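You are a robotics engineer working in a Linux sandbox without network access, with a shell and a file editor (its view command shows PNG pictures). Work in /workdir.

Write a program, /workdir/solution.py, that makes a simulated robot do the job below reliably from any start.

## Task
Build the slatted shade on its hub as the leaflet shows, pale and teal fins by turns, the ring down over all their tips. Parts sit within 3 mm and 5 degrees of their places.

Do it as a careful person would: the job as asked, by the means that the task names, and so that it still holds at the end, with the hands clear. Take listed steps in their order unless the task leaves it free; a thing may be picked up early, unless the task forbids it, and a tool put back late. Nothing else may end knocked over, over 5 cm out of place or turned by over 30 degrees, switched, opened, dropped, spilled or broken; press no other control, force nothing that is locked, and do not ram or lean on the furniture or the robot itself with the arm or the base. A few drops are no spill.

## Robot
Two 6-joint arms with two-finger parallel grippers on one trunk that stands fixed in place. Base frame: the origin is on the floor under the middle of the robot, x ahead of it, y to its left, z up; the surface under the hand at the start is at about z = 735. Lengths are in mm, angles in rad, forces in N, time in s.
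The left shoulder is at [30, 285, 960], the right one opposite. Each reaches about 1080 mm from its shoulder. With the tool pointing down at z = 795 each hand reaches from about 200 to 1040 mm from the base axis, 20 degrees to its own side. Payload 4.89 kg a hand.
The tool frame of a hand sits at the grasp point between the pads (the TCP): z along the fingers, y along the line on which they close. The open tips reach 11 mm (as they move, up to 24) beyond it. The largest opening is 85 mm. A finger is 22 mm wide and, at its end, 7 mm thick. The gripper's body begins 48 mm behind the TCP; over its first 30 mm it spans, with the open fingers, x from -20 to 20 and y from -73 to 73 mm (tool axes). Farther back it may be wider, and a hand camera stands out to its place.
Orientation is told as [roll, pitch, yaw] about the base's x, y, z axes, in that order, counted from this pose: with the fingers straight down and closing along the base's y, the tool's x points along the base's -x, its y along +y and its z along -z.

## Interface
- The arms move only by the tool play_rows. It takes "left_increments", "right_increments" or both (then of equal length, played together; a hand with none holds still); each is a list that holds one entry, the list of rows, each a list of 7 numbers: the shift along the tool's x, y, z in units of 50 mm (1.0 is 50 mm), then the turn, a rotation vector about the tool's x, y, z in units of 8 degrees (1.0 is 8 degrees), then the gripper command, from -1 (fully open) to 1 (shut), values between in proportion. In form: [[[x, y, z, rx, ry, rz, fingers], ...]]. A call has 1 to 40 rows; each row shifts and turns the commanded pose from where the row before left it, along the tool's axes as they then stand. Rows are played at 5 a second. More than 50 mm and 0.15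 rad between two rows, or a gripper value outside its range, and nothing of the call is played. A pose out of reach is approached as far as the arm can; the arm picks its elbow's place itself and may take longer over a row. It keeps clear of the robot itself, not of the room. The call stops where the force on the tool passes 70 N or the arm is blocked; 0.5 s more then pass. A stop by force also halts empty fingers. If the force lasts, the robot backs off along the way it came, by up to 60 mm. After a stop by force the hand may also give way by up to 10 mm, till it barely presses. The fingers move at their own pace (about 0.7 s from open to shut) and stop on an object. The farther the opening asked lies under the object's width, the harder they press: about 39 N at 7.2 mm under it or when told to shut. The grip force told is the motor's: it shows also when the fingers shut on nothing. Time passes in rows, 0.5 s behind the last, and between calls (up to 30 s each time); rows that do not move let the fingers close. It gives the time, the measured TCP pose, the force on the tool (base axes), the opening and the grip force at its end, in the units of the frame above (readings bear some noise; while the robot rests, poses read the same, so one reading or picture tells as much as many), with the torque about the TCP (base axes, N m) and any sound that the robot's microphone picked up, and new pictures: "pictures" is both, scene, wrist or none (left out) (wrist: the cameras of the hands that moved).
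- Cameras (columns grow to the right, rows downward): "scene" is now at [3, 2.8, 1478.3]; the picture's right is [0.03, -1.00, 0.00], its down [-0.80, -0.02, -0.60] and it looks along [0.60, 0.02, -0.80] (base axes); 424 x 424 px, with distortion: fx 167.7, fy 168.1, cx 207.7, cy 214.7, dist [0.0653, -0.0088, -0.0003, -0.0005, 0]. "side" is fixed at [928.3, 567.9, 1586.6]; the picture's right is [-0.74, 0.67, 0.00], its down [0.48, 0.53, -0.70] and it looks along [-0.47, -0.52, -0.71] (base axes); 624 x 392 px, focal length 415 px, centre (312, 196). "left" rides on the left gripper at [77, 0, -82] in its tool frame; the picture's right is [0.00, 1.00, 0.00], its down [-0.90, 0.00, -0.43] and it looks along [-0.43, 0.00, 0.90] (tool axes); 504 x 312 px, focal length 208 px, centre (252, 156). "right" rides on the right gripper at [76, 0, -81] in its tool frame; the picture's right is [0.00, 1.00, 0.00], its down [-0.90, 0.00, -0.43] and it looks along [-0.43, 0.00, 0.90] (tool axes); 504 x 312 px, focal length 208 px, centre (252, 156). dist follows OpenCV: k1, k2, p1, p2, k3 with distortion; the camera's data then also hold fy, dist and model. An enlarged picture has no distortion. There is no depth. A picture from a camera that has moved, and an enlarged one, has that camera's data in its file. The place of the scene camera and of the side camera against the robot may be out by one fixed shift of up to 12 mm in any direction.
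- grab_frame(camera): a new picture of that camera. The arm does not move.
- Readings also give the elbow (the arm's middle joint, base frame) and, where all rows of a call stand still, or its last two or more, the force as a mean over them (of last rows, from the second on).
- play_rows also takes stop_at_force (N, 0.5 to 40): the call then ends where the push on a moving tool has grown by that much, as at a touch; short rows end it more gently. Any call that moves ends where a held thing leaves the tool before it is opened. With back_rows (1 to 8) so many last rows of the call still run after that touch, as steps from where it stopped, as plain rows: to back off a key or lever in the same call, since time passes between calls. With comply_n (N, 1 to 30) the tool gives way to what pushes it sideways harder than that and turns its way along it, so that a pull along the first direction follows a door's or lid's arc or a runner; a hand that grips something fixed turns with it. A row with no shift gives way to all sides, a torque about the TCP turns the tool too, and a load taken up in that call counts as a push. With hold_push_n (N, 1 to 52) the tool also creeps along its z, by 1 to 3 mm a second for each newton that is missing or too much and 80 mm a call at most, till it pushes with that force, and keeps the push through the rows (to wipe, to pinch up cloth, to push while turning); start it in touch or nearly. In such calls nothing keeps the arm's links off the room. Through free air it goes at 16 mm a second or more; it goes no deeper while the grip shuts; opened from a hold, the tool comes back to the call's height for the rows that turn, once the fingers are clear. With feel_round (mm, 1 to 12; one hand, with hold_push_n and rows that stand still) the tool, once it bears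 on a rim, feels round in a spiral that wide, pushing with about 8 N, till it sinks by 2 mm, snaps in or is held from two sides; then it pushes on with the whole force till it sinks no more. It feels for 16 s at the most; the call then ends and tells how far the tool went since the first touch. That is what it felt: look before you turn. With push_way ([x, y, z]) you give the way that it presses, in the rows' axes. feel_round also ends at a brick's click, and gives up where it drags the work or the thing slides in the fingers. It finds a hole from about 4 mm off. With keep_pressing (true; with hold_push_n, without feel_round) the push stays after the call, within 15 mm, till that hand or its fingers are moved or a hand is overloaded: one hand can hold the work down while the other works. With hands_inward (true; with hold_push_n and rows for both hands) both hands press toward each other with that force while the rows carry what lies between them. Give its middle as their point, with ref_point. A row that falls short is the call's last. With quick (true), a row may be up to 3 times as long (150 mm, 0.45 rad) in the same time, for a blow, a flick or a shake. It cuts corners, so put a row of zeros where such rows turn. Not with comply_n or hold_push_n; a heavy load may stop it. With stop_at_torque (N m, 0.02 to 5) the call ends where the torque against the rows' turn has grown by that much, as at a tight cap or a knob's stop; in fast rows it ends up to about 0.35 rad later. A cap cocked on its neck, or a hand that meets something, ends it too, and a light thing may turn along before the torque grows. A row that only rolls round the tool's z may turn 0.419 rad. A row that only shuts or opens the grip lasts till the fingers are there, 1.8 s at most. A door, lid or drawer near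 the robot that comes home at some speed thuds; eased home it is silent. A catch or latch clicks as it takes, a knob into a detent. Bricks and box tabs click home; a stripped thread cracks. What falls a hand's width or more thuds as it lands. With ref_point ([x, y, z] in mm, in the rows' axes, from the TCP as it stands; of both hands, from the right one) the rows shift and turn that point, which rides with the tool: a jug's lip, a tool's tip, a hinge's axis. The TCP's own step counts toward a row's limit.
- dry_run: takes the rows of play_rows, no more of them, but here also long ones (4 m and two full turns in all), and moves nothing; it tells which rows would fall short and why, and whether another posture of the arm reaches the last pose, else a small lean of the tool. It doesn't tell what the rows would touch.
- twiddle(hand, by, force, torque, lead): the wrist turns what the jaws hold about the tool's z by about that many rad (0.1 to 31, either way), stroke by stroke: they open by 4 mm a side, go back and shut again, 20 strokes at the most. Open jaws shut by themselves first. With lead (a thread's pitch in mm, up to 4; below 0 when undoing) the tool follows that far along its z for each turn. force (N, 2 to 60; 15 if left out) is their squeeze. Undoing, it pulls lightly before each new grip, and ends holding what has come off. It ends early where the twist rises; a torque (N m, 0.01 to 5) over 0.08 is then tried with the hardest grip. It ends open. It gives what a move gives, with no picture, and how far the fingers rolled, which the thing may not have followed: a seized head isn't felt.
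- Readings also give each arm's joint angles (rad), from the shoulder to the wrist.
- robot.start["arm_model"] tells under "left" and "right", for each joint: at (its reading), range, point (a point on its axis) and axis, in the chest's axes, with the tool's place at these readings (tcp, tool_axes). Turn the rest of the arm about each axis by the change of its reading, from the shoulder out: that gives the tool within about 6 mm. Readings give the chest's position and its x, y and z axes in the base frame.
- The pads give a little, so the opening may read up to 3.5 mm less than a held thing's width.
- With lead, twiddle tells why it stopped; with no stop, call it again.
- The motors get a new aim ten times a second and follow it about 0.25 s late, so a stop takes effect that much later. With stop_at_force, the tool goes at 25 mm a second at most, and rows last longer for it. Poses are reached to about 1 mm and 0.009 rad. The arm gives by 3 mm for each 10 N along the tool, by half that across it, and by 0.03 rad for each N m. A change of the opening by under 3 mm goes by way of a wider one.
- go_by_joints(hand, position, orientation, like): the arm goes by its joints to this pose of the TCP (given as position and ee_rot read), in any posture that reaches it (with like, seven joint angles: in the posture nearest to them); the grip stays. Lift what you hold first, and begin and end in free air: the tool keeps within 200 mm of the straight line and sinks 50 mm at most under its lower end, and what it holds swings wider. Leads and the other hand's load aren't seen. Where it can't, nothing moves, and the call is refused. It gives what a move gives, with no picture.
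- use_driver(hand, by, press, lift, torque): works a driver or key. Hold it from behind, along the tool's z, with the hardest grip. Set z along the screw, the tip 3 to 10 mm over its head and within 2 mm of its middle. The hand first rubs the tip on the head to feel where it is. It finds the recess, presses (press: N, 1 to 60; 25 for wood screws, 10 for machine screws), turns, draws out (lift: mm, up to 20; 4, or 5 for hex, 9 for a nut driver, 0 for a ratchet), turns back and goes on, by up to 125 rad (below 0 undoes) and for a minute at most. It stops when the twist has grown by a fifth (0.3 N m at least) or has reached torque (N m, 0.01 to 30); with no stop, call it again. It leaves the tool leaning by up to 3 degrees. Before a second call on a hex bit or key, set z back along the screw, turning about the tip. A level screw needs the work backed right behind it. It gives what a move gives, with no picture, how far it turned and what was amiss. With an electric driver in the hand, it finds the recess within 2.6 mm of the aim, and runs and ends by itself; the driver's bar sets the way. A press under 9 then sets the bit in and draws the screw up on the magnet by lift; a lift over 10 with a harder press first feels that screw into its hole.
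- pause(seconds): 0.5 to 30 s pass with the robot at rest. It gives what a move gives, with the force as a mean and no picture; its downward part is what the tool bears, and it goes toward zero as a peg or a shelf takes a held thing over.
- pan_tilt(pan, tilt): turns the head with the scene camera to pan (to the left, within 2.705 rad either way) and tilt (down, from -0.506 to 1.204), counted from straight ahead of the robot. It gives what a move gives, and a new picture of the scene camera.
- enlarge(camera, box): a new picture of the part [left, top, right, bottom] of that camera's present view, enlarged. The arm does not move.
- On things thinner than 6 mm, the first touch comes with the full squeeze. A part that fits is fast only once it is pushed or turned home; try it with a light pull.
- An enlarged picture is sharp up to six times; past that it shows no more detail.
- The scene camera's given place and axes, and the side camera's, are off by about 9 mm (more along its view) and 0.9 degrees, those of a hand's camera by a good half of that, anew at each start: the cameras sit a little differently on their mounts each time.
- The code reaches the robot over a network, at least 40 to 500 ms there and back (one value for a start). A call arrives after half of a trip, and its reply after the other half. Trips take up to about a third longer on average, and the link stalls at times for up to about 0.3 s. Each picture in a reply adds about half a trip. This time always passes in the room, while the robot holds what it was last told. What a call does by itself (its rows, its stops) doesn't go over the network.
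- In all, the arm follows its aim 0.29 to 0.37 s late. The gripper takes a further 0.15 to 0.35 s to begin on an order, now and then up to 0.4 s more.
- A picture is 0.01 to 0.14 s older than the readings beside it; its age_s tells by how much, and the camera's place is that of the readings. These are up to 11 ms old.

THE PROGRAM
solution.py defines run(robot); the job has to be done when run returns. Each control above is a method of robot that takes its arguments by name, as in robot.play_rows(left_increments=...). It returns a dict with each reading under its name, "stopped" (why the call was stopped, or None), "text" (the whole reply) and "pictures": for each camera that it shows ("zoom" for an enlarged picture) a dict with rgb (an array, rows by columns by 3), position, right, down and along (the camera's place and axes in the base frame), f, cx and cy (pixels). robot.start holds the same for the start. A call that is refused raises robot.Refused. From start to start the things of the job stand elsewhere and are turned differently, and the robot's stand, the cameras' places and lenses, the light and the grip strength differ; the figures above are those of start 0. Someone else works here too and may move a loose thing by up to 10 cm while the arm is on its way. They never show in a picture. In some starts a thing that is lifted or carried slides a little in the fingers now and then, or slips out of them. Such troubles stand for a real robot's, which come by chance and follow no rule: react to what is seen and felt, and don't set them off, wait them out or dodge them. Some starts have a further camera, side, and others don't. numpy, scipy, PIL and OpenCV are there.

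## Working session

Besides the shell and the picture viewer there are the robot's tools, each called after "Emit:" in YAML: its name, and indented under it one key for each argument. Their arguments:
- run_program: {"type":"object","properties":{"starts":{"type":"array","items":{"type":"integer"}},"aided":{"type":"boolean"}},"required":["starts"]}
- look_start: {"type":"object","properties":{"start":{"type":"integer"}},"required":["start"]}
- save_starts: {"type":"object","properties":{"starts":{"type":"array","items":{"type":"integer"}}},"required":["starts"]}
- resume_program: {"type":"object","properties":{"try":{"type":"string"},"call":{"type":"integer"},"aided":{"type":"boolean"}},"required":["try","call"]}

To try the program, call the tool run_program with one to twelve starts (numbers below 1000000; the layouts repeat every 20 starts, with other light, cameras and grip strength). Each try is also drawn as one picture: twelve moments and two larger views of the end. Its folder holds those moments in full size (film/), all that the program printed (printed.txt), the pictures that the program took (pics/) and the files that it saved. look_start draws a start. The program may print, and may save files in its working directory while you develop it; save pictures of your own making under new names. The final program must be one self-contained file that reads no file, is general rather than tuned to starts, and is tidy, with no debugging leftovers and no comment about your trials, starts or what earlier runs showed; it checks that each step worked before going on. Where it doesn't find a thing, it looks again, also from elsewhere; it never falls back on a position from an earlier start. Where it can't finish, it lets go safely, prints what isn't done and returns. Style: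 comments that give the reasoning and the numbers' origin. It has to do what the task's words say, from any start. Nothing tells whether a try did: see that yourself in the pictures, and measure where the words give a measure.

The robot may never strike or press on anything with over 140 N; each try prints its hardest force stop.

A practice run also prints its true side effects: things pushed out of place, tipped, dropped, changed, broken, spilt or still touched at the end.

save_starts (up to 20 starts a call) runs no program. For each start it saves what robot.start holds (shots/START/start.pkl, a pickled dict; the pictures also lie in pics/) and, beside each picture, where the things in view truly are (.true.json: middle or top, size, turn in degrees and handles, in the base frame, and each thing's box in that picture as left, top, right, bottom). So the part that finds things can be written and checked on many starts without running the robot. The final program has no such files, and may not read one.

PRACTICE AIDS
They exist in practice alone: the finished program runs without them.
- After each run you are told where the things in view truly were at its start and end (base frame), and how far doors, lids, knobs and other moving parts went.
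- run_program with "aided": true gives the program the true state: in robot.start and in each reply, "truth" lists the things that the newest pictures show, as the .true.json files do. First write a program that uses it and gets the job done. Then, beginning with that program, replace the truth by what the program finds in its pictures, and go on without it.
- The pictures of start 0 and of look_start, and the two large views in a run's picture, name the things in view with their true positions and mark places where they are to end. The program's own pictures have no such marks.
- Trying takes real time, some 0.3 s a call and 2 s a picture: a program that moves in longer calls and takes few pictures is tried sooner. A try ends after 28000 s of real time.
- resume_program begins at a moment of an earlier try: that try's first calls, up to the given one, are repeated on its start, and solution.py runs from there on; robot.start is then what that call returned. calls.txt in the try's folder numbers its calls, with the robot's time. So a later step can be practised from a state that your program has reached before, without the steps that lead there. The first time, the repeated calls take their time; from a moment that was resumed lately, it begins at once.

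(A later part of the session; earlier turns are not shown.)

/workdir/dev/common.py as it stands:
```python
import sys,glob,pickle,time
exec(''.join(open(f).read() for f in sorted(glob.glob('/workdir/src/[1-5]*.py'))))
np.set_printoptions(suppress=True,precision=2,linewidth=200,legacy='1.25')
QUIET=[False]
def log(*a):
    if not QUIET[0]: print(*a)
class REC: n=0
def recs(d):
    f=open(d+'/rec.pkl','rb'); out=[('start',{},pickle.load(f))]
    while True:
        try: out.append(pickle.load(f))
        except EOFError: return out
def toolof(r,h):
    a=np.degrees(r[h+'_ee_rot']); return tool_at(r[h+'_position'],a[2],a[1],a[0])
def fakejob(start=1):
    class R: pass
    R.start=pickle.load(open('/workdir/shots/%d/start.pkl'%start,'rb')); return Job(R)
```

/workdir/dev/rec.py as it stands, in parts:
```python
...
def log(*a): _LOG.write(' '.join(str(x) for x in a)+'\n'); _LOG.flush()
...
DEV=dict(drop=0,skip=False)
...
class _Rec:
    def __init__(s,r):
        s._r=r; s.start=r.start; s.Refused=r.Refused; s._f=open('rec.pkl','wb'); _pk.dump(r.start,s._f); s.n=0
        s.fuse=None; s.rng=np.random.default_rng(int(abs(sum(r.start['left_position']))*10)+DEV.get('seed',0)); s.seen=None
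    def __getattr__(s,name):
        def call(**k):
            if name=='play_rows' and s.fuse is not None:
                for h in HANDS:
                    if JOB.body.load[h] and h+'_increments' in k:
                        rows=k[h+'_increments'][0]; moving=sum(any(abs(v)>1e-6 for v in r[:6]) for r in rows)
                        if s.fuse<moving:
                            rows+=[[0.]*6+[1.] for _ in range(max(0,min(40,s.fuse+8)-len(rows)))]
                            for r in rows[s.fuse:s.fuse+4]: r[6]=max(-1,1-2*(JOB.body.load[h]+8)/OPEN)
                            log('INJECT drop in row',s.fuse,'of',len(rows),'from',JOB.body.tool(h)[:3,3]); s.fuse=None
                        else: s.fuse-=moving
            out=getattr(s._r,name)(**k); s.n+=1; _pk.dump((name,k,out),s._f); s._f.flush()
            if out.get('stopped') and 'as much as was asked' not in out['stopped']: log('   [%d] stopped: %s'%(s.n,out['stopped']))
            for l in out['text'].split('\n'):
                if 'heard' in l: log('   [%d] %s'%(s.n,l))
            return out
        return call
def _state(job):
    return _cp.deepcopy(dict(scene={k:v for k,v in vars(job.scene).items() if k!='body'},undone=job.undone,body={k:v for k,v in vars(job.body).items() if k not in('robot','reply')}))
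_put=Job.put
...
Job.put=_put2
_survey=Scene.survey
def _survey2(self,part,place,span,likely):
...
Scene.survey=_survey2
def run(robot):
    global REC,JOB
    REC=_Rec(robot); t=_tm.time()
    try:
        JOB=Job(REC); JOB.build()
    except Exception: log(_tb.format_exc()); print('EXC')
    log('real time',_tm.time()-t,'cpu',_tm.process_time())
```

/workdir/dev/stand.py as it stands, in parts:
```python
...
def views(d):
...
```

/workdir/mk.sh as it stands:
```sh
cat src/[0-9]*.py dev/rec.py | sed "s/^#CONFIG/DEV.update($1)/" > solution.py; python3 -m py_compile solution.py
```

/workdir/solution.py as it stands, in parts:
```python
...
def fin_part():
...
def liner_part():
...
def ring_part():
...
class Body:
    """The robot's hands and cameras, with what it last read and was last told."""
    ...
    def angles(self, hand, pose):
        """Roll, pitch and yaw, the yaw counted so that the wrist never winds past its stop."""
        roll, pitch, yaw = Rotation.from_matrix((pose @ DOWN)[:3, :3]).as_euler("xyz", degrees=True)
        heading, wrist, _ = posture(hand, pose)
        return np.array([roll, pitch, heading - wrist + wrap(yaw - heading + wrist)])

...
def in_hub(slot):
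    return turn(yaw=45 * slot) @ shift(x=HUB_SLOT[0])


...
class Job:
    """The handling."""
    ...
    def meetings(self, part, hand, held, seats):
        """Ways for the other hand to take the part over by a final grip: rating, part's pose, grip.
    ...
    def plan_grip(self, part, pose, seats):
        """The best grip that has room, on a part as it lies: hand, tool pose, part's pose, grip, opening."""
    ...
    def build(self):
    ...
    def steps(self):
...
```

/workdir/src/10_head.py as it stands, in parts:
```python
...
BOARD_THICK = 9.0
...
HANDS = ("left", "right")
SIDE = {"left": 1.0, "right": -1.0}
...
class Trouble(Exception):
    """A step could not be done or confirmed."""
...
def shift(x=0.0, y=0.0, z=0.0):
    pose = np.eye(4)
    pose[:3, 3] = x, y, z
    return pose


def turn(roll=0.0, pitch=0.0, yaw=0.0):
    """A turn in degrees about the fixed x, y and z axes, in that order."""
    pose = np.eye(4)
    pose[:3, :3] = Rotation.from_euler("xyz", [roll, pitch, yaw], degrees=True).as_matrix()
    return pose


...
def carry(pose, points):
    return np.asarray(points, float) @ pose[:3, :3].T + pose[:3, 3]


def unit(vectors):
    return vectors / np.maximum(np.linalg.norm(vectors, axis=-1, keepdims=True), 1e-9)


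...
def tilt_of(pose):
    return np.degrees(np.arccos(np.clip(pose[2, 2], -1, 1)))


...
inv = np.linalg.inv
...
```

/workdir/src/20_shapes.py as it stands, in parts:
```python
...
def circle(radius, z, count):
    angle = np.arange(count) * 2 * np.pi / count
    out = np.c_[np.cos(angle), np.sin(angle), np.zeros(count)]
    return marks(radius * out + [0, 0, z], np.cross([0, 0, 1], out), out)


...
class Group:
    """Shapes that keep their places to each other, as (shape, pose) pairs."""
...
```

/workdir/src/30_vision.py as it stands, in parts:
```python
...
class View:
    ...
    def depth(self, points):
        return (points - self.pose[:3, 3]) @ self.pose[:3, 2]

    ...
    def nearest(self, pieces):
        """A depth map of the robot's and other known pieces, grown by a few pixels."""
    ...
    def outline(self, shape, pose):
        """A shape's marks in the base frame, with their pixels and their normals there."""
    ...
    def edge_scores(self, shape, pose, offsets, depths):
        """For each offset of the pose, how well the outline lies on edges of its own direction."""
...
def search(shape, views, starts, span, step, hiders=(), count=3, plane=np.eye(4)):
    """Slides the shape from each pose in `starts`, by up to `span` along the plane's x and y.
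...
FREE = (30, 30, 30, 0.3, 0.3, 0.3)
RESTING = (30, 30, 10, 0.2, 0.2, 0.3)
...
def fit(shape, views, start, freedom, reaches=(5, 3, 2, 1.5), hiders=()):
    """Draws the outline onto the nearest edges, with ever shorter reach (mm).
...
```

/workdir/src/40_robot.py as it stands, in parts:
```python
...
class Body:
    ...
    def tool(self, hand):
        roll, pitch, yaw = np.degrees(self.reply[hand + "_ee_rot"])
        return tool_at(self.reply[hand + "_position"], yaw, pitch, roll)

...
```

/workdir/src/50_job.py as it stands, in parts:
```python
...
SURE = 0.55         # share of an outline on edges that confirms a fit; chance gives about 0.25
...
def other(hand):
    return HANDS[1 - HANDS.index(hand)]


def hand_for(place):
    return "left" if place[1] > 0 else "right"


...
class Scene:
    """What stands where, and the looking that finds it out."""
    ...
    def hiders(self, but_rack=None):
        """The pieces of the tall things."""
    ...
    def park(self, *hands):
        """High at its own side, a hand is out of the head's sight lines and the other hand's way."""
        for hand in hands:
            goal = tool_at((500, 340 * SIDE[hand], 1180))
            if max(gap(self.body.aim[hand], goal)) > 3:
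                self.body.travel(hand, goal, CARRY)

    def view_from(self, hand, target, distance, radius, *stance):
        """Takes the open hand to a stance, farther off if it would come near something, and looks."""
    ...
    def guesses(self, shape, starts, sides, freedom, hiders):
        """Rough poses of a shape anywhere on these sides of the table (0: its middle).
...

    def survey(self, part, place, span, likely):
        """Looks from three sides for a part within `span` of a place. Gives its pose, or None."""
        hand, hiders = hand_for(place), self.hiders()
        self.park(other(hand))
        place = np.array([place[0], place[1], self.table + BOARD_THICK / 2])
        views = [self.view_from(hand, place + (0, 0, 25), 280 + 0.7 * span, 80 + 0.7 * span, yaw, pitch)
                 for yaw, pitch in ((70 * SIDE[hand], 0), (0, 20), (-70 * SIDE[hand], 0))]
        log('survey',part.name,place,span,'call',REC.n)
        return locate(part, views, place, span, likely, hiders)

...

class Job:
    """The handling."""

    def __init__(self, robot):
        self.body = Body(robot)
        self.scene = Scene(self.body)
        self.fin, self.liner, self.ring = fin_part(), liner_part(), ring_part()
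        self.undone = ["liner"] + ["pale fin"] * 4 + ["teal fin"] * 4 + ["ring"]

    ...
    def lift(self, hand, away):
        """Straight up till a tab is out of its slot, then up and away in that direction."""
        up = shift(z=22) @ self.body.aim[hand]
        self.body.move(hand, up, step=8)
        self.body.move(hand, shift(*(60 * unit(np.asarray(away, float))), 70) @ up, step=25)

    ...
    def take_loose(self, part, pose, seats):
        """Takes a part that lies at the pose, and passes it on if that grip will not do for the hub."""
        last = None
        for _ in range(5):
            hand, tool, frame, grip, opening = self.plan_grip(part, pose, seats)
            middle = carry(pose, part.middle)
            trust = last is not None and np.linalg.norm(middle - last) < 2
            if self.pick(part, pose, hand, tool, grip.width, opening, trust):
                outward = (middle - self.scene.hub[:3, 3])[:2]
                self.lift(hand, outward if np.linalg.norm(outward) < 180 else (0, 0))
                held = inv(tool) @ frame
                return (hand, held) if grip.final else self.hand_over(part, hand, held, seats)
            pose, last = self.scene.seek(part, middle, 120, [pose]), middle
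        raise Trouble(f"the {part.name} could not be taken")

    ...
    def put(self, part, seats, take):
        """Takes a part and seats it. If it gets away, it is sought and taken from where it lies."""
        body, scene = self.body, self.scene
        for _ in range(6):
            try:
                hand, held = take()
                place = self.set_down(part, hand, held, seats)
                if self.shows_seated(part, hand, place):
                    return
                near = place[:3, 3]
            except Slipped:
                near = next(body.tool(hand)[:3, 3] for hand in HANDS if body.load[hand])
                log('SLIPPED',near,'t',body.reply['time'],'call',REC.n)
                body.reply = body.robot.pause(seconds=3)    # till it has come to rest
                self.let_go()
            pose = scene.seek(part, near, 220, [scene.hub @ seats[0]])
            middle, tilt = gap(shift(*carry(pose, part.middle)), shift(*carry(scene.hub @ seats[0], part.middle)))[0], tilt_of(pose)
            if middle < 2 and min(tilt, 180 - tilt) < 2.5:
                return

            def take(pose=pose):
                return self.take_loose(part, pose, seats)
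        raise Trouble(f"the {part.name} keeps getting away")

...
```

```bash
cd /workdir && cat runs/011_start1/log.txt; echo ------; tail -n 60 runs/011_start5/log.txt
```

```text
guesses Hub [(array([578.,  35., 757.]), 14, 0.97), (array([ 702., -251.,  757.]), 0, 0.27), (array([878., 135., 757.]), 2, 0.22), (array([836., -61., 757.]), 1, 0.18)]
calibrated left [-1.49  2.   -8.34] [-0.09 -0.18  0.14] [580.04  29.88 757.09] 13.93 worst 0.26
calibrated right [-3.34  0.2  -1.92] [-0.54 -0.49  0.17] [580.13  29.85 756.12] 13.97 worst 0.2
guesses Group [(array([551., 305., 758.]), 1, 0.75), (array([550., 369., 758.]), 1, 0.62), (array([551., 241., 758.]), 1, 0.59), (array([549., 433., 758.]), 1, 0.48)]
rack left [551.81 305.22 758.12] 0.18 0.82
stock left {0: 'pale', 1: 'teal', 2: 'teal', 3: 'pale'}
guesses Group [(array([ 554., -255.,  758.]), 0, 0.64), (array([ 554., -319.,  758.]), 0, 0.52), (array([ 554., -383.,  758.]), 0, 0.4), (array([ 553., -128.,  758.]), 0, 0.35)]
rack right [ 552.29 -255.04  758.12] -0.0 0.77
stock right {0: 'teal', 1: 'pale', 2: 'pale', 3: 'teal'}
guesses Ring [(array([ 699., -255.,  762.]), 1, 0.93), (array([585.,  30., 750.]), 14, 0.37), (array([ 708., -355.,  754.]), 4, 0.24), (array([ 777., -332.,  752.]), -5, 0.2)]
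survey ring [ 699.04 -254.78  738.62] 50 call 61
  located [(array([ 696., -255.,  759.]), 0, 1.0), (array([ 696., -255.,  759.]), 0, 1.0), (array([ 696., -255.,  759.]), 0, 1.0)]
guesses Liner [(array([799., 259., 736.]), 0, 0.84), (array([ 342., -321.,  747.]), 0, 0.48), (array([359., 375., 745.]), 2, 0.45), (array([832., 269., 760.]), 0, 0.42)]
survey liner [810.95 259.64 738.62] 50 call 70
  located [(array([806., 256., 793.]), 12, 0.75), (array([806., 256., 793.]), 12, 0.75), (array([806., 256., 793.]), 12, 0.75)]
== liner call 70
options 22
plan left [813.47 255.58 826.23] [ 0.64 11.95  2.91] final True w 59.0 75.0 room 70.93544375671786 77.89718476627218
   stands Liner 0.36
   at grip [ 0.23 -0.38  0.47] False
gripped 58.1 30.7 [ 0.  -0.1 -0.4] t 173.7 call 74
in hand left [ 0.64  0.    4.59  0.    0.91 -0.  ] 0.7 w 58.1
hub left [580.32  29.65 756.12] 13.96 1.0
  down [ 0.45 -0.15  0.99] 0.17 F [-0.9  0.1  0.6] t 212.5
   stands Liner 0.39
== fin left 0 pale 4 -166 43 call 91
rack left [552.46 305.32 758.12] 0.2 0.78
   stands Fin 0.24
   at grip [ 0.6  -0.16  0.99] False
gripped 5.9 31.0 [ 0.5  0.7 -0.5] t 235.0 call 97
in hand left [ 1.85  0.   -0.23 -0.   -0.01 -0.  ] 0.88 w 5.9
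hub left [580.38  29.52 756.12] 13.87 0.99
  down [-0.27  0.17  1.49] 0.19 F [0.5 0.7 0.6] t 277.5
   stands Fin 0.38
== fin left 3 pale 0 14 59 call 115
rack left [552.32 305.25 758.12] 0.2 0.78
   stands Fin 0.36
   at grip [-0.28 -0.09 -1.71] False
gripped 6.3 30.7 [ 0.2 -1.   0.9] t 303.2 call 121
   [124] stopped: stopped in row 7 (left hand): the held thing left the tool; the commanded pose is now the measured one
   [124] heard: thud
SLIPPED [ 614.8  334.6 1059. ] t 309.8 call 124
survey fin [614.8  334.6  738.62] 220 call 134
  located [(array([528., 301., 750.]), 117, 0.77), (array([552., 401., 776.]), 91, 0.66), (array([552., 401., 776.]), 91, 0.66)]
options 0
Traceback (most recent call last):
  File "solution.py", line 1462, in run
    JOB=Job(REC); JOB.build()
                  ~~~~~~~~~^^
  File "solution.py", line 1394, in build
    self.steps()
    ~~~~~~~~~~^^
  File "solution.py", line 1402, in steps
    self.put_fins("pale", (0, 2, 4, 6))
    ~~~~~~~~~~~~~^^^^^^^^^^^^^^^^^^^^^^
  File "solution.py", line 1380, in put_fins
    self.put(self.fin, [in_hub(slot)], lambda: self.take_from_rack(hand, index))
    ~~~~~~~~^^^^^^^^^^^^^^^^^^^^^^^^^^^^^^^^^^^^^^^^^^^^^^^^^^^^^^^^^^^^^^^^^^^^
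  File "solution.py", line 1447, in _put2
    try: _put(self,part,seats,take)
         ~~~~^^^^^^^^^^^^^^^^^^^^^^
  File "solution.py", line 1341, in put
    hand, held = take()
                 ~~~~^^
  File "solution.py", line 1357, in take
    return self.take_loose(part, pose, seats)
           ~~~~~~~~~~~~~~~^^^^^^^^^^^^^^^^^^^
  File "solution.py", line 1188, in take_loose
    hand, tool, frame, grip, opening = self.plan_grip(part, pose, seats)
                                       ~~~~~~~~~~~~~~^^^^^^^^^^^^^^^^^^^
  File "solution.py", line 1129, in plan_grip
    raise Trouble(f"the {part.name} lies where no grip has room")
<run_path>.Trouble: the fin lies where no grip has room

real time 386.77067852020264 cpu 40.397966381
------
== fin left 1 teal 5 -135 47 call 187
rack left [551.6  255.18 758.68] 0.1 0.83
   stands Fin 0.31
   at grip [-0.45  1.2  -0.97] False
gripped 5.8 22.1 [ 1.   0.1 -0.5] t 452.6 call 195
in hand left [ 0.53  0.   -2.07  0.   -0.26 -0.  ] 0.87 w 5.8
hub left [674.03 -65.44 756.68] -0.04 0.96
  down [ 0.4  -0.41  1.05] 0.36 F [ 0.2 -0.2  0.6] t 485.9
   stands Fin 0.27
== fin left 2 teal 1 45 46 call 209
rack left [552.5  255.41 758.68] 0.77 0.86
   stands Fin 0.29
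   at grip [ 0.63 -0.37 -0.57] False
gripped 6.0 22.6 [ 0.8  0.4 -0.3] t 506.4 call 215
in hand left [ 0.51  0.   -1.4   0.   -0.24  0.  ] 0.84 w 6.0
hub left [674.75 -65.54 756.68] -0.01 0.95
  down [0.31 0.21 3.86] 0.48 F [-0.4  0.8  0.8] t 538.2
   stands Fin 0.25
== fin right 0 teal 7 -45 55 call 230
rack right [ 552.92 -305.04  758.68] -0.37 0.81
   stands Fin 0.46
   at grip [-0.7   0.41 -0.07] False
gripped 6.0 23.1 [ 0.   1.1 -0.4] t 560.8 call 237
in hand right [-1.01  0.   12.56  0.   -0.06  0.  ] 0.97 w 6.0
   [244] stopped: stopped in row 10 (right hand): the held thing left the tool; the commanded pose is now the measured one
   [244] heard: thud
SLIPPED [ 720.2 -115.8 1051.1] t 581.1 call 244
survey fin [ 720.2  -115.8   739.18] 220 call 254
  located [(array([885.,  -6., 703.]), 128, 0.79), (array([854., -39., 768.]), 39, 0.73), (array([ 849., -201.,  764.]), 91, 0.57)]
options 0
Traceback (most recent call last):
  File "solution.py", line 1462, in run
    JOB=Job(REC); JOB.build()
                  ~~~~~~~~~^^
  File "solution.py", line 1394, in build
    self.steps()
    ~~~~~~~~~~^^
  File "solution.py", line 1403, in steps
    self.put_fins("teal", (1, 3, 5, 7))
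    ~~~~~~~~~~~~~^^^^^^^^^^^^^^^^^^^^^^
  File "solution.py", line 1380, in put_fins
    self.put(self.fin, [in_hub(slot)], lambda: self.take_from_rack(hand, index))
    ~~~~~~~~^^^^^^^^^^^^^^^^^^^^^^^^^^^^^^^^^^^^^^^^^^^^^^^^^^^^^^^^^^^^^^^^^^^^
  File "solution.py", line 1447, in _put2
    try: _put(self,part,seats,take)
         ~~~~^^^^^^^^^^^^^^^^^^^^^^
  File "solution.py", line 1341, in put
    hand, held = take()
                 ~~~~^^
  File "solution.py", line 1357, in take
    return self.take_loose(part, pose, seats)
           ~~~~~~~~~~~~~~~^^^^^^^^^^^^^^^^^^^
  File "solution.py", line 1188, in take_loose
    hand, tool, frame, grip, opening = self.plan_grip(part, pose, seats)
                                       ~~~~~~~~~~~~~~^^^^^^^^^^^^^^^^^^^
  File "solution.py", line 1129, in plan_grip
    raise Trouble(f"the {part.name} lies where no grip has room")
<run_path>.Trouble: the fin lies where no grip has room

real time 1134.9549233913422 cpu 469.75805075
```

```bash
cd /workdir && cat dev/pic.py dev/stand.py; python3 - <<'E'
exec(open('/workdir/dev/common.py').read())
for d,a in (('runs/011_start1',120),('runs/011_start5',240)):
    R=recs(d)
    for i in range(a,len(R)):
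        n,k,o=R[i]
        print(i,n,list(k)[:1],o.get('time'),o.get('left_position'),o.get('right_position'),o.get('left_width'),o.get('right_width'))
E
```

```text
import sys,pickle,cv2,numpy as np
# pic.py run out cols call...
sys.path.insert(0,'/workdir/dev')
from common import recs
R=recs(sys.argv[1]); c=int(sys.argv[3]); ims=[]
for a in sys.argv[4:]:
    p=list(R[int(a)][2]['pictures'].values())[0]['rgb'][...,::-1].copy()
    cv2.putText(p,a,(5,20),0,0.7,(0,0,255),2); ims.append(p)
H=max(i.shape[0] for i in ims); W=max(i.shape[1] for i in ims)
ims=[cv2.copyMakeBorder(i,0,H-i.shape[0],0,W-i.shape[1],0) for i in ims]
while len(ims)%c: ims.append(np.zeros_like(ims[0]))
cv2.imwrite(sys.argv[2],np.vstack([np.hstack(ims[i:i+c]) for i in range(0,len(ims),c)]))
from common import *
import re
def views(d):
    R=recs(d); s=R[0][2]; log=open(d+'/log.txt').read()
    fix={h:twist(np.r_[np.array(a.split(),float),np.radians(np.array(b.split(),float))]) for h,a,b in re.findall(r'calibrated (\w+) \[(.*?)\] \[(.*?)\]',log)}
    mount={h:inv(toolof(s,h))@camera_pose(s['pictures'][h]) for h in HANDS}
    V={}; last=s
    for i,(n,k,o) in enumerate(R):
        if 'left_position' in o: last=o
        if n=='enlarge':
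            c=k['camera']; p=o['pictures']['zoom']
            pieces=[q for h in HANDS for q in gripper_pieces(toolof(last,h),last[h+'_width'])]
            V[i]=View(p,toolof(last,c)@mount[c],fix[c],pieces) if c in HANDS else View(p,camera_pose(p),np.eye(4),pieces)
            V[i].cam=c
    return V,log
if __name__=='__main__':
  for d in ('010_start2','010_start3','010_start17'):
    V,log=views('/workdir/runs/'+d)
    blocks=re.split(r'== (?=fin|ring)',log)[1:]; built=[]
    for b,nb in zip(blocks,blocks[1:]):
        slot=int(b.split()[4]); call=int(re.search(r'call (\d+)',nb).group(1))
        v=V[max(i for i in V if i<=call)]
        m=re.findall(r'hub \w+ \[(.*?)\] (\S+)',b)[-1]; hub=shift(*np.array(m[0].split(),float))@turn(yaw=float(m[1]))
        P=lambda s: hub@turn(yaw=45*s)@shift(x=56)
        hid=[p for s in built for p in placed(STANDING_FIN,P(s))]+placed(LINER,hub)
        dep=v.nearest(hid)
        def sc(s): return round(float(v.edge_scores(STANDING_FIN,P(s),box(*[(-.7,0,.7)]*2,[0]),dep).max()),2), round(fit(STANDING_FIN,[v],P(s),(.5,.5,.5,.005,.005,.005),(1.5,),hid)[1],2)
        print(d,slot,sc(slot),'absent',[sc(s%8) for s in (slot-1,slot+1,slot-2,slot+2,slot+.5,slot-.5) if s%8 not in built])
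        built.append(slot)
120 play_rows ['left_increments'] 301.1 [563.7, 401.2, 859.4] [499.9, -339.7, 1178.3] 26.2 85.1
121 play_rows ['left_increments'] 303.2 [563.7, 401.2, 859.5] [499.9, -339.7, 1178.3] 6.3 85.1
122 play_rows ['left_increments'] 305.2 [563.5, 401.1, 880.3] [499.9, -339.7, 1178.2] 6.3 85.1
123 play_rows ['left_increments'] 307.5 [624.4, 401.7, 953.1] [499.9, -339.7, 1178.3] 6.3 85.1
124 play_rows ['left_increments'] 309.8 [614.8, 334.6, 1059.0] [499.7, -340.1, 1178.3] 0.1 85.1
125 pause ['seconds'] 313.7 [614.8, 335.7, 1058.9] [500.1, -339.6, 1178.2] 0.1 85.1
126 play_rows ['left_increments'] 315.6 [614.8, 335.8, 1058.9] [500.1, -339.6, 1178.2] 14.9 85.1
127 play_rows ['left_increments'] 318.0 [615.4, 336.2, 1117.1] [500.0, -339.6, 1178.2] 14.9 85.1
128 play_rows ['left_increments'] 320.6 [502.1, 341.4, 1178.4] [500.1, -339.6, 1178.2] 14.9 85.1
129 play_rows ['left_increments'] 325.4 [576.6, 232.0, 1063.6] [500.1, -339.6, 1178.2] 85.3 85.1
130 enlarge ['camera'] None None None None None
131 play_rows ['left_increments'] 330.6 [615.5, 336.2, 1083.3] [500.1, -339.6, 1178.2] 85.3 85.1
132 enlarge ['camera'] None None None None None
133 play_rows ['left_increments'] 335.7 [578.7, 438.3, 1065.4] [500.1, -339.6, 1178.2] 85.3 85.1
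134 enlarge ['camera'] None None None None None
240 play_rows ['right_increments'] 567.3 [499.7, 340.0, 1179.6] [693.9, -234.3, 1060.0] 85.4 6.0
241 play_rows ['left_increments'] 572.8 [687.8, -37.0, 1095.2] [694.1, -234.1, 1059.8] 85.4 6.0
242 enlarge ['camera'] None None None None None
243 play_rows ['left_increments'] 578.6 [498.8, 340.2, 1178.8] [694.2, -234.2, 1059.8] 85.4 6.0
244 play_rows ['right_increments'] 581.1 [498.7, 340.5, 1178.8] [720.2, -115.8, 1051.1] 85.4 0.2
245 pause ['seconds'] 584.7 [498.8, 340.4, 1178.8] [720.2, -115.9, 1051.2] 85.4 0.2
246 play_rows ['right_increments'] 586.2 [498.8, 340.2, 1178.8] [720.2, -115.9, 1051.1] 85.4 14.9
247 play_rows ['right_increments'] 588.3 [498.8, 340.2, 1178.8] [720.5, -116.5, 1111.1] 85.4 14.9
248 play_rows ['right_increments'] 591.5 [498.9, 340.0, 1178.7] [499.4, -340.7, 1179.8] 85.4 14.9
249 play_rows ['right_increments'] 596.0 [498.8, 340.4, 1178.8] [684.5, -17.1, 1075.0] 85.4 85.2
250 enlarge ['camera'] None None None None None
251 play_rows ['right_increments'] 600.3 [498.8, 340.2, 1178.8] [703.3, -119.2, 1092.0] 85.4 85.2
252 enlarge ['camera'] None None None None None
253 play_rows ['right_increments'] 604.6 [498.8, 340.2, 1178.8] [683.6, -216.5, 1074.6] 85.4 85.2
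254 enlarge ['camera'] None None None None None
```

```bash
cd /workdir && python3 dev/pic.py runs/011_start1 pics/a.png 3 130 132 134 && python3 dev/pic.py runs/011_start5 pics/b.png 3 250 252 254 && python3 -c "
import cv2,numpy as np
a=cv2.imread('pics/a.png');b=cv2.imread('pics/b.png');print(a.shape);cv2.imwrite('pics/c.png',np.vstack([a,b]))"
```

```text
(312, 1512, 3)
```

View /workdir/pics/c.png

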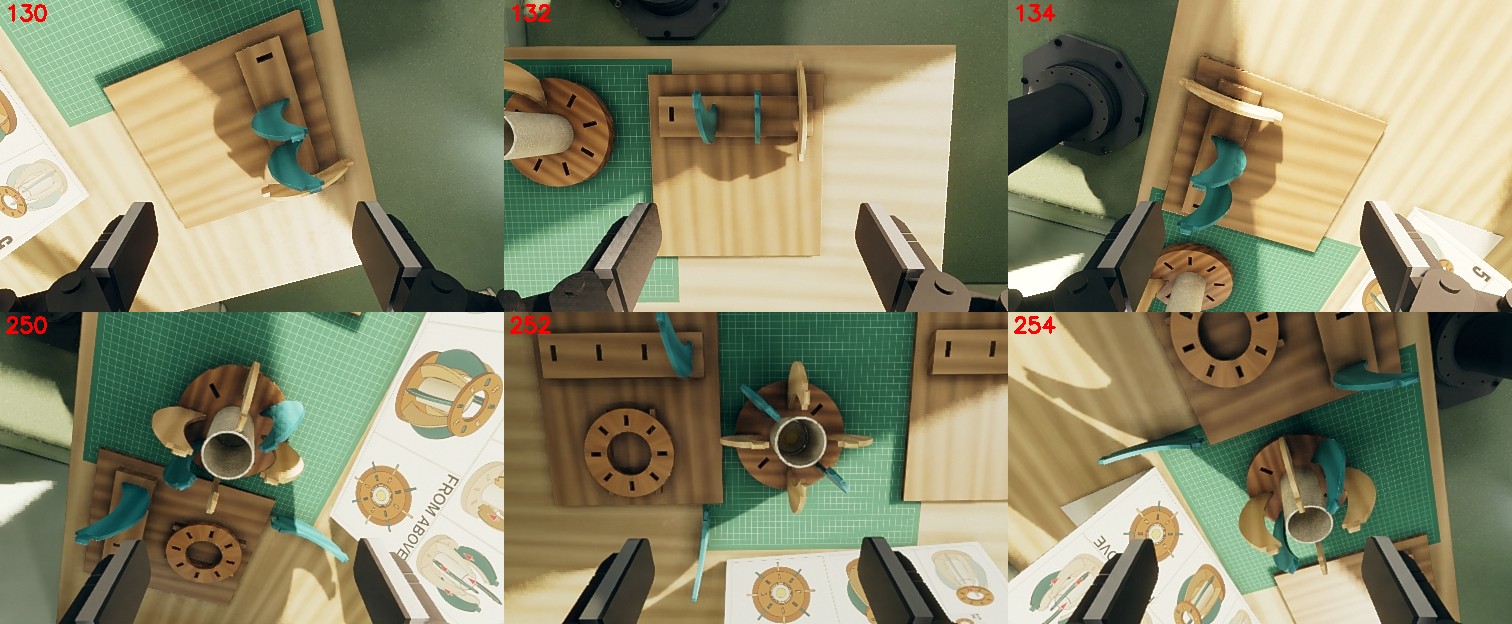

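```bash
cd /workdir && cat > dev/sv.py <<'E'
from stand import *
def load(d,call):
    V,_=views(d); S=pickle.load(open('%s/survey_%04d.pkl'%(d,call),'rb'))
    job=fakejob(); vars(job.scene).update(S['scene']); 
    ids=[i for i in sorted(V) if i<=call][-3:]
    return job,S,[V[i] for i in ids]
def draw(vs,shape,poses,out,k=2):
    ims=[]
    for v in vs:
        im=cv2.resize(v.rgb.astype(np.uint8)[...,::-1],None,fx=k,fy=k,interpolation=cv2.INTER_CUBIC)
        for pose,c in zip(poses,[(0,0,255),(255,0,0),(255,0,255),(0,255,255),(0,0,0)]):
            for p in v.outline(shape,pose)[1]: cv2.circle(im,tuple(int(x) for x in np.rint((p+.5)*k-.5)),1,c,-1)
        ims.append(im)
    cv2.imwrite(out,np.vstack(ims))
E
cat > dev/f1.py <<'E'
from sv import *
for d,c in (('runs/011_start1',134),('runs/011_start5',254)):
    job,S,vs=load('/workdir/'+d,c); part=job.fin; hid=job.scene.hiders(); place=np.array([*S['place'][:2],job.scene.table+4.5]); span=S['span']
    shape=part.shape; depths=[v.nearest(hid) for v in vs]
    def fitted(pose):
        centred = Group([(shape, shift(*-np.array(part.middle)))])
        pose, share = fit(centred, vs, pose @ shift(*part.middle), FREE, (8, 5, 3, 2, 1.5), hid)
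        return pose @ shift(*-np.array(part.middle)), share
    t=time.time(); out=[]
    for view in vs:
        step = 2.3 * view.depth(place) / view.f
        for pose in search(shape, [view], [shift(*place) @ lie for lie in part.lies[0]], (span, span), step, hid, 6):
            sight = unit(view.pose[:3, 3] - carry(pose, part.middle))
            offsets = np.arange(-20, 150, 1.5)[:, None] * sight
            scores = sum(v.edge_scores(shape, pose, offsets, depth) for v, depth in zip(vs, depths))
            p,s=fitted(shift(*offsets[scores.argmax()]) @ pose)
            e=[float(v.edge_scores(shape,p,np.zeros((1,3)),dp)[0]) for v,dp in zip(vs,depths)]
            out.append((np.mean(e),p,s,e))
    print(d,step,time.time()-t)
    out.sort(key=lambda e:-e[0])
    for m,p,s,e in out: print(carry(p,part.middle).round(),round(tilt_of(p)),round(s,2),np.array(e),round(m,2),'low',round(carry(p,np.vstack(shape.pieces))[:,2].min()))
    draw(vs,shape,[o[1] for o in out[:1]],'/workdir/pics/f%d.png'%c)
E
cd dev && python3 f1.py
```

```text
runs/011_start1 3.630546613757347 23.459558725357056
[552. 401. 776.] 91 0.65 [0.16 0.18 0.33] 0.22 low 743
[552. 401. 776.] 91 0.65 [0.16 0.18 0.33] 0.22 low 743
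[450. 297. 763.] 71 0.51 [0.18 0.23 0.19] 0.2 low 718
[521. 251. 722.] 39 0.57 [0.23 0.16 0.17] 0.19 low 660
[558. 401. 775.] 93 0.43 [0.11 0.15 0.28] 0.18 low 740
[562. 403. 784.] 95 0.43 [0.08 0.1  0.29] 0.16 low 747
[523. 244. 763.] 81 0.43 [0.1  0.22 0.15] 0.16 low 726
[515. 289. 630.] 78 0.52 [0.23 0.07 0.14] 0.15 low 600
[462. 186. 768.] 76 0.38 [0.1  0.23 0.01] 0.11 low 737
[460. 163. 750.] 86 0.34 [0.1  0.15 0.04] 0.1 low 721
[660. 176. 766.] 98 0.29 [0.1  0.08 0.08] 0.09 low 726
[473. 145. 790.] 107 0.33 [0.04 0.21 0.  ] 0.08 low 740
[529. 282. 756.] 97 0.59 [0.12 0.05 0.07] 0.08 low 717
[528. 283. 752.] 88 0.6 [0.08 0.04 0.1 ] 0.07 low 722
[529. 281. 754.] 95 0.59 [0.1  0.03 0.08] 0.07 low 717
[524. 254. 744.] 88 0.25 [0.08 0.08 0.05] 0.07 low 716
[524. 291. 720.] 110 0.28 [-0.01  0.03  0.03] 0.02 low 667
[524. 285. 724.] 110 0.26 [-0.02  0.02  0.02] 0.01 low 672
runs/011_start5 3.6323778260610475 24.854844570159912
[ 849. -201.  764.] 91 0.57 [0.31 0.24 0.14] 0.23 low 737
[ 849. -201.  764.] 91 0.57 [0.31 0.24 0.14] 0.23 low 737
[ 857. -202.  765.] 93 0.54 [0.23 0.23 0.15] 0.2 low 738
[ 857. -202.  765.] 93 0.54 [0.23 0.23 0.14] 0.2 low 738
[ 846. -196.  802.] 90 0.39 [0.14 0.23 0.07] 0.15 low 771
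[ 856. -201.  791.] 93 0.37 [0.08 0.24 0.06] 0.13 low 757
[ 934. -267.  747.] 88 0.41 [0.17 0.13 0.03] 0.11 low 719
[ 923. -300.  737.] 85 0.3 [0.15 0.01 0.16] 0.11 low 729
[ 942. -274.  758.] 88 0.33 [0.17 0.02 0.1 ] 0.1 low 728
[ 894. -209.  773.] 110 0.37 [0.1  0.13 0.04] 0.09 low 744
[ 731. -134.  742.] 87 0.29 [0.02 0.04 0.17] 0.08 low 733
[ 927. -314.  751.] 73 0.2 [ 0.07 -0.    0.16] 0.08 low 708
[ 928. -262.  778.] 94 0.35 [0.15 0.05 0.02] 0.07 low 742
[ 921. -254.  784.] 94 0.28 [ 0.2  -0.05  0.06] 0.07 low 756
[922.  29. 790.] 86 0.21 [0.07 0.03 0.09] 0.06 low 758
[ 594. -364.  775.] 102 0.27 [0.   0.13 0.  ] 0.04 low 730
[938.  52. 762.] 85 0.21 [ 0.05 -0.01  0.08] 0.04 low 729
[856.  70. 756.] 91 0.17 [-0.    0.01  0.03] 0.01 low 723
```

```bash
cd /workdir && cat > src/35_locate.py <<'E'
Sighting = namedtuple("Sighting", "pose share score")


def refine(part, views, pose, hiders):
    """Fits a part freely to views from several sides, turning it about its middle."""
    to_middle = shift(*part.middle)
    pose, share = fit(Group([(part.shape, inv(to_middle))]), views, pose @ to_middle, FREE, (8, 5, 3, 2, 1.5), hiders)
    pose = pose @ inv(to_middle)
    scores = [view.edge_scores(part.shape, pose, np.zeros((1, 3)), view.nearest(hiders)) for view in views]
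    return Sighting(pose, share, np.mean(scores))


def sightings(part, views, place, span, hiders, count):
    """The likeliest poses of a part within `span` of a place on the table, for each set of its lies in turn.

    One view proposes poses; each is moved along that view's line of sight till the others
    agree, for its height is unknown, and is then fitted to all.
    """
    shape, given = part.shape, []
    depths = [view.nearest(hiders) for view in views]
    for lies in part.lies:
        starts, found = [shift(*place) @ shift(z=BOARD_THICK / 2) @ lie for lie in lies], []
        for view in views:
            for pose in search(shape, [view], starts, (span, span), 2.3 * view.depth(place) / view.f, hiders, 8):
                offsets = np.arange(-20, 150, 1.5)[:, None] * unit(view.pose[:3, 3] - carry(pose, part.middle))
                scores = sum(v.edge_scores(shape, pose, offsets, depth) for v, depth in zip(views, depths))
                found.append(refine(part, views, shift(*offsets[scores.argmax()]) @ pose, hiders))
        before = len(given)
        for seen in sorted(found, key=lambda entry: -entry.score):
            middle = carry(seen.pose, part.middle)
            above_table = carry(seen.pose, np.vstack(shape.pieces))[:, 2].min() > place[2] - 5
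            if above_table and len(given) < before + count and all(np.linalg.norm(middle - m) > 8 for m in given):
                given.append(middle)
                log('   sighting',middle.round(),round(tilt_of(seen.pose)),round(seen.share,2),round(seen.score,2))
                yield seen


E
python3 - <<'E'
import re
p='/workdir/src/50_job.py'; s=open(p).read()
a=s.index('    def survey(self, part'); b=s.index('class Job:')
s=s[:a]+'''    def views_round(self, target, radius):
        """Looks at a ball of that radius from three sides."""
        hand = hand_for(target)
        self.park(other(hand))
        return [self.view_from(hand, target, 200 + radius, radius, yaw * SIDE[hand], pitch)
                for yaw, pitch in ((70, 0), (0, 20), (-70, 0))]

    def examine(self, part, guess):
        """Looks closely for a part at or near a guessed pose. Gives its pose, or None."""
        middle, hiders = carry(guess, part.middle), self.hiders()
        views = self.views_round(middle, 105)
        log('examine',part.name,middle,'call',REC.n); REC.note('examine',part,guess)
        nearby = sightings(part, views, np.r_[middle[:2], self.table], 50, hiders, 1)
        for seen in itertools.chain([refine(part, views, guess, hiders)], nearby):
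            log('   seen',carry(seen.pose,part.middle),round(tilt_of(seen.pose)),round(seen.share,2),round(seen.score,2))
            if seen.share > SURE and seen.score > 0.2:
                return seen.pose
        return None

    def leads(self, part, near):
        """Poses worth a close look: first round a place, if one is given, then anywhere on the table."""
        if near is not None:        # a fallen part topples and skids by up to its own length
            place = np.r_[near[:2], self.table]
            views = self.views_round(place + (0, 0, 30), 235)
            log('wide',part.name,place,'call',REC.n); REC.note('wide',part,shift(*place))
            yield from (seen.pose for seen in sightings(part, views, place, 200, self.hiders(), 4))
        starts = [shift(z=BOARD_THICK) @ pose for pose in part.lies[0]]
        yield from self.guesses(part.shape, starts, [1, -1], RESTING, self.hiders())

    def seek(self, part, near=None, likely=()):
        """Finds a loose part, however it lies."""
        self.loose.pop(part.name, None)
        for guess in itertools.chain(likely, self.leads(part, near)):
            pose = self.examine(part, guess)
            if pose is not None:
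                return pose
        raise Trouble(f"the {part.name} was not found")


'''+s[b:]
s=s.replace("self.scene.seek(part, middle, 120, [pose]), middle","self.scene.seek(part, middle, [pose]), middle")
s=s.replace('''                near = place[:3, 3]
            except Slipped:
                near = next(body.tool(hand)[:3, 3] for hand in HANDS if body.load[hand])
''','''                near, likely = place[:3, 3], [place]
            except Slipped:
                near, likely = next(body.tool(hand)[:3, 3] for hand in HANDS if body.load[hand]), []
''')
s=s.replace("pose = scene.seek(part, near, 220, [scene.hub @ seats[0]])","pose = scene.seek(part, near, likely)")
s=s.replace("shift(*(60 * unit(np.asarray(away, float))), 70)","shift(*(100 * unit(np.asarray(away, float))), 70)")
open(p,'w').write(s)
p='/workdir/dev/rec.py'; s=open(p).read()
a=s.index('_survey=Scene.survey'); b=s.index('def run(robot)')
s=s[:a]+s[b:]
s=s.replace("    def __getattr__(s,name):","""    def note(s,kind,part,pose):
        _pk.dump(dict(_state(JOB),part=part.name,pose=pose,call=s.n,truth=s.truth),open('%s_%04d.pkl'%(kind,s.n),'wb'))
        if s.truth: log('      truth',[(t['name'],t['middle']) for t in s.truth if part.name in t['name'] and 'board' not in t['name'] and (part.name!='fin' or abs(t['middle'][2]-820)>2.5)])
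    def __getattr__(s,name):""")
s=s.replace("s.seen=None","s.truth=None")
s=s.replace("            if out.get('stopped') and","            if out.get('truth'): s.truth=out['truth']\n            if out.get('stopped') and")
open(p,'w').write(s)
E
grep -rn "truth" runs/00*/printed.txt | head -3; python3 -c "
import json,glob
print(open(glob.glob('/workdir/shots/1/pics/*scene.true.json')[0]).read()[:900])"
python3 - <<'E'
exec(open('/workdir/dev/common.py').read())
for d in ('001_start0','003_start0','004_start0'):
    try:
        R=recs('/workdir/runs/'+d); print(str(R[0][2].get('truth'))[:600])
    except Exception as e: print(e)
E
```

```text
runs/001_start0/printed.txt:1:dict_keys(['stopped', 'text', 'time', 'left_position', 'left_ee_rot', 'left_contact_force', 'left_ft_torque', 'left_width', 'left_gripper_force', 'left_joint angles', 'left_elbow', 'right_position', 'right_ee_rot', 'right_contact_force', 'right_ft_torque', 'right_width', 'right_gripper_force', 'right_joint angles', 'right_elbow', 'chest position', 'chest axes', 'head pan, tilt', 'truth', 'pictures', 'arm_model'])
runs/001_start0/printed.txt:2:{'stopped': None, 'text': 'time: 0.0\nleft_position: [531.4, 179.1, 1002.0]\nleft_ee_rot: [0.0, 0.0, 0.0]\nleft_contact_force: [0.6, 0.2, -0.1]\nleft_ft_torque: [-0.02, 0.01, 0.05]\nleft_width: 85.2\nleft_gripper_force: 0.1\nleft_joint angles: [0.216, 0.106, 0.0, 1.826, 1.932, 1.571, 0.216]\nleft_elbow: [102.2, 404.4, 1379.6]\nright_position: [685.4, -253.6, 1011.1]\nright_ee_rot: [0.0, 0.0, 0.0]\nright_contact_force: [0.9, -0.5, 0.2]\nright_ft_torque: [0.01, -0.02, 0.0]\nright_width: 85.3\nright_gripper_force: 0.1\nright_joint angles: [0.051, 0.374, 0.0, 1.463, 1.836, 1.571, 0.051]\nright_elbow: [214.5, -405.1, 1355.9]\nchest position: [-0.0, -0.1, 960.0]\nchest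 axes: [[1.0, 0.0, 0.0], [0.0, 1.0, 0.0], [0.0, 0.0, 1.0]]\nhead pan, tilt: [0.031, 0.925]', 'time': 0.0, 'left_position': [531.4, 179.1, 1002.0], 'left_ee_rot': [0.0, 0.0, 0.0], 'left_contact_force': [0.6, 0.2, -0.1], 'left_ft_torque': [-0.02, 0.01, 0.05], 'left_width': 85.2, 'left_gripper_force': 0.1, 'left_joint angles': [0.216, 0.106, 0.0, 1.826, 1.932, 1.571, 0.216], 'left_elbow': [102.2, 404.4, 1379.6], 'right_position': [685.4, -253.6, 1011.1], 'right_ee_rot': [0.0, 0.0, 0.0], 'right_contact_force': [0.9, -0.5, 0.2], 'right_ft_torque': [0.01, -0.02, 0.0], 'right_width': 85.3, 'right_gripper_force': 0.1, 'right_joint angles': [0.051, 0.374, 0.0, 1.463, 1.836, 1.571, 0.051], 'right_elbow': [214.5, -405.1, 1355.9], 'chest position': [-0.0, -0.1, 960.0], 'chest axes': [[1.0, 0.0, 0.0], [0.0, 1.0, 0.0], [0.0, 0.0, 1.0]], 'head pan, tilt': [0.031, 0.925], 'truth': [{'name': 'slotted oak hub', 'centre': [493.0, 23.0, 750.0], 'size': [164.0, 164.0, 31.0], 'yaw': -10.0, 'tilt': 0, 'foot_top_z': [735.0, 766.0]}, {'name': 'pale fin', 'centre': [463.0, 401.0, 821.0], 'size': [60.0, 6.0, 150.0], 'yaw': 0.0, 'tilt': 0, 'foot_top_z': [746.0, 896.0]}, {'name': 'teal fin', 'centre': [463.0, 337.0, 821.0], 'size': [60.0, 6.0, 150.0], 'yaw': 0.0, 'tilt': 0, 'foot_top_z': [746.0, 896.0]}, {'name': 'pale fin', 'centre': [463.0, 209.0, 821.0], 'size': [60.0, 6.0, 150.0], 'yaw': 0.0, 'tilt': 0, 'foot_top_z': [746.0, 896.0]}, {'name': 'teal fin', 'centre': [463.0, 273.0, 821.0], 'size': [60.0, 6.0, 150.0], 'yaw': 0.0, 'tilt': 0, 'foot_top_z': [746.0, 896.0]}, {'name': 'pale fin', 'centre': [457.0, -289.0, 821.0], 'size': [60.0, 6.0, 150.0], 'yaw': -3.0, 'tilt': 0, 'foot_top_z': [746.0, 896.0]}, {'name': 'teal fin', 'centre': [463.0, -161.0, 821.0], 'size': [60.0, 6.0, 150.0], 'yaw': -3.0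, 'tilt': 0, 'foot_top_z': [746.0, 896.0]}, {'name': 'pale fin', 'centre': [460.0, -225.0, 821.0], 'size': [60.0, 6.0, 150.0], 'yaw': -3.0, 'tilt': 0, 'foot_top_z': [746.0, 896.0]}, {'name': 'teal fin', 'centre': [454.0, -353.0, 821.0], 'size': [60.0, 6.0, 150.0], 'yaw': -3.0, 'tilt': 0, 'foot_top_z': [746.0, 896.0]}, {'name': 'linen liner', 'centre': [620.0, 417.0, 796.0], 'size': [59.0, 59.0, 105.0], 'yaw': 163.0, 'tilt': 0, 'foot_top_z': [744.0, 849.0]}, {'name': 'slotted oak ring', 'centre': [591.0, -263.0, 760.0], 'size': [132.0, 132.0, 8.0], 'yaw': -93.0, 'tilt': 0, 'foot_top_z': [756.0, 764.0]}, {'name': 'liner board', 'centre': [536.0, 305.0, 747.0], 'size': [270.0, 290.0, 24.0], 'yaw': -90.0, 'tilt': 0, 'foot_top_z': [735.0, 759.0]}, {'name': 'ring board', 'centre': [531.0, -261.0, 747.0], 'size': [270.0, 290.0, 24.0], 'yaw': -93.0, 'tilt': 0, 'foot_top_z': [735.0, 759.0]}, {'name': 'slatted shade leaflet', 'centre': [884.0, 11.0, 868.0], 'size': [420.0, 193.0, 265.0], 'yaw': -85.0, 'tilt': 0, 'foot_top_z': [735.0, 1000.0]}], 'arm_model': {'left': {'at': [0.21642, 0.10664, 0.0, 1.82579, 1.93243, 1.57062, 0.21642], 'range': [[-2.96706, 2.96706], [-1.65806, 1.95477], [0.0, 0.0], [0.03491, 2.86234], [-1.15192, 4.76475], [-2.96706, 2.96706], [-3.05433, 3.05433]], 'point': [[60.0, 420.0, 0.0], [30.4, 285.2, 0.0], [30.4, 285.2, 0.0], [102.7, 403.5, 422.6], [460.8, 324.7, 283.9], [433.5, 200.7, 283.9], [531.2, 179.2, 183.9]], 'axis': [[0.0, 0.0, -1.0], [0.2148, 0.9767, 0.0], [0.0, 0.0, 0.0], [0.2148, 0.9767, 0.0], [-0.2148, -0.9767, 0.0], [0.9767, -0.2148, 0.0001], [-0.0001, 0.0001, 1.0]], 'slides': [False, False, False, False, False, False, False], 'tcp': [531.2, 179.2, 41.9], 'tool_axes': [[-1.0, 0.0001, -0.0001], [0.0001, 1.0, -0.0001], [0.0001, -0.0001, -1.0]]}, 'right':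 {'at': [0.05149, 0.37263, 0.0, 1.46276, 1.83556, 1.5708, 0.05131], 'range': [[-2.96706, 2.96706], [-1.65806, 1.95477], [0.0, 0.0], [0.03491, 2.86234], [-1.15192, 4.76475], [-2.96706, 2.96706], [-3.05433, 3.05433]], 'point': [[60.0, -420.0, 0.0], [52.9, -282.2, 0.0], [52.9, -282.2, 0.0], [214.2, -405.1, 395.8], [592.0, -385.6, 293.3], [585.5, -258.8, 293.3], [685.4, -253.6, 193.3]], 'axis': [[0.0, 0.0, 1.0], [-0.0514, 0.9987, 0.0], [0.0, 0.0, 0.0], [-0.0514, 0.9987, 0.0], [0.0514, -0.9987, 0.0], [-0.9987, -0.0514, 0.0], [0.0, 0.0, -1.0]], 'slides': [False, False, False, False, False, False, False], 'tcp': [685.4, -253.6, 51.2], 'tool_axes': [[-1.0, 0.0, 0.0], [0.0, 1.0, 0.0], [0.0, 0.0, -1.0]]}}}
{"time_s": 0.0, "things": [{"name": "slotted oak hub", "centre": [580.0, 30.0, 750.0], "size": [164.0, 164.0, 31.0], "yaw": -121.0, "tilt": 0, "foot_top_z": [735.0, 766.0], "box": [194, 237, 226, 265]}, {"name": "pale fin", "centre": [563.0, 401.0, 821.0], "size": [60.0, 6.0, 150.0], "yaw": 0.0, "tilt": 0, "foot_top_z": [746.0, 896.0], "box": [128, 232, 141, 252]}, {"name": "teal fin", "centre": [563.0, 337.0, 821.0], "size": [60.0, 6.0, 150.0], "yaw": 0.0, "tilt": 0, "foot_top_z": [746.0, 896.0], "box": [142, 233, 152, 252]}, {"name": "pale fin", "centre": [563.0, 209.0, 821.0], "size": [60.0, 6.0, 150.0], "yaw": 0.0, "tilt": 0, "foot_top_z": [746.0, 896.0], "box": [170, 233, 177, 254]}, {"name": "teal fin", "centre": [563.0, 273.0, 821.0], "size": [60.0, 6.0, 150.0], "yaw": 0.0, "tilt": 0, "foot_top_z": [746.0, 896.0], "box": [156, 233, 164, 253]}, {"name": "pale fin", "centre": [563.0
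[Errno 2] No such file or directory: '/workdir/runs/001_start0/rec.pkl'
[Errno 2] No such file or directory: '/workdir/runs/003_start0/rec.pkl'
[Errno 2] No such file or directory: '/workdir/runs/004_start0/rec.pkl'
```

```bash
cd /workdir && python3 - <<'E'
p='/workdir/dev/rec.py'; s=open(p).read()
s=s.replace("[(t['name'],t['middle']) for t in s.truth if part.name in t['name'] and 'board' not in t['name'] and (part.name!='fin' or abs(t['middle'][2]-820)>2.5)]","[(t['name'],t['centre'],t['yaw'],t['tilt']) for t in s.truth if part.name in t['name'] and 'board' not in t['name'] and (part.name!='fin' or t['tilt']>3)]")
a=s.index('def run(robot)')
s=s[:a]+'''def run(robot):
    global REC,JOB
    REC=_Rec(robot); t=_tm.time()
    try:
        if 'state' in DEV:
            import base64
            st=_pk.loads(base64.b64decode(DEV['state'])); REC.n=st['call']
            body=Body.__new__(Body); vars(body).update(st['body']); body.robot=REC; body.reply=robot.start
            JOB=Job.__new__(Job); JOB.body=body; JOB.scene=Scene(body); vars(JOB.scene).update(st['scene']); JOB.undone=st['undone']
            JOB.fin,JOB.liner,JOB.ring=fin_part(),liner_part(),ring_part()
            if 'left_position' not in body.reply: body.reply=REC.pause(seconds=0.5)
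            exec(DEV.get('do','JOB.steps()'))
        else:
            JOB=Job(REC); JOB.build()
    except Exception: log(_tb.format_exc()); print('EXC')
    log('real time',_tm.time()-t,'cpu',_tm.process_time())
'''
s=s.replace("return _cp.deepcopy(dict(scene=","return _cp.deepcopy(dict(call=REC.n,scene=").replace("pose=pose,call=s.n,","pose=pose,")
open(p,'w').write(s)
open('/workdir/mk.py','w').write('''import sys,glob,base64,pickle,py_compile
src=''.join(open(f).read() for f in sorted(glob.glob('/workdir/src/[0-9]*.py')))+open('/workdir/dev/rec.py').read()
cfg='DEV.update(%s)'%sys.argv[1]
if len(sys.argv)>2:
    st=pickle.load(open(sys.argv[2],'rb')); st.setdefault('call',int(sys.argv[2][-8:-4])); st.pop('truth',None)
    for l in st['body']['lens'].values(): l['rgb']=l['rgb'][...,:0]
    cfg+='\\nDEV["state"]=%r'%base64.b64encode(pickle.dumps(st))
open('/workdir/solution.py','w').write(src.replace('#CONFIG',cfg)); py_compile.compile('/workdir/solution.py',doraise=True)
''')
E
echo 'python3 /workdir/mk.py "$@"' > mk.sh
cat > dev/f2.py <<'E'
from sv import *
for d,c in (('runs/011_start1',134),('runs/011_start5',254)):
    job,S,vs=load('/workdir/'+d,c); part=job.fin; hid=job.scene.hiders(); place=np.array([*S['place'][:2],job.scene.table])
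    seen=next(sightings(part,vs,place,200,hid,4))
    t=time.time()
    hand,tool,frame,grip,op=job.plan_grip(part,seen.pose,[in_hub(0)])
    held=inv(tool)@frame
    ms=job.meetings(part,hand,held,[in_hub(0)])
    print(time.time()-t,'grip in part',grip.pose[:3,3],grip.pose[:3,2])
    for r,pose,twin,g in sorted(ms,key=lambda e:-e[0])[:3]: print(round(r),job.body.angles(hand,pose@inv(held)),job.body.angles(other(hand),pose@twin@g.pose))
E
cd dev; python3 f2.py
```

```text
   sighting [552. 401. 776.] 91 0.65 0.22
options 37
plan left [560.38 400.92 796.73] [0.32 2.16 0.51] final False w 5.8 21.8 room 14.148865455648888 50.09166697858001
0.1877751350402832 grip in part [33.95  0.   48.84] [-1.    0.    0.06]
50 [ 0.   46.82 90.  ] [  0.   -46.82  90.  ]
47 [-0.   46.82 65.  ] [  0.   -46.82  65.  ]
43 [  0.    46.82 115.  ] [  0.   -46.82 115.  ]
   sighting [ 849. -201.  764.] 91 0.57 0.23
options 22
plan right [ 849.83 -201.19  767.59] [ 0.18 -1.87 -9.58] final False w 5.8 21.8 room 8.520796189529847 29.93526200711076
0.15041327476501465 grip in part [10.09  0.   58.92] [1.   0.   0.05]
30 [  0.   -46.43  90.  ] [ 0.   46.43 90.  ]
25 [  0.   -46.43  65.  ] [ 0.   46.43 65.  ]
25 [  0.   -46.43 115.  ] [  0.    46.43 115.  ]
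```

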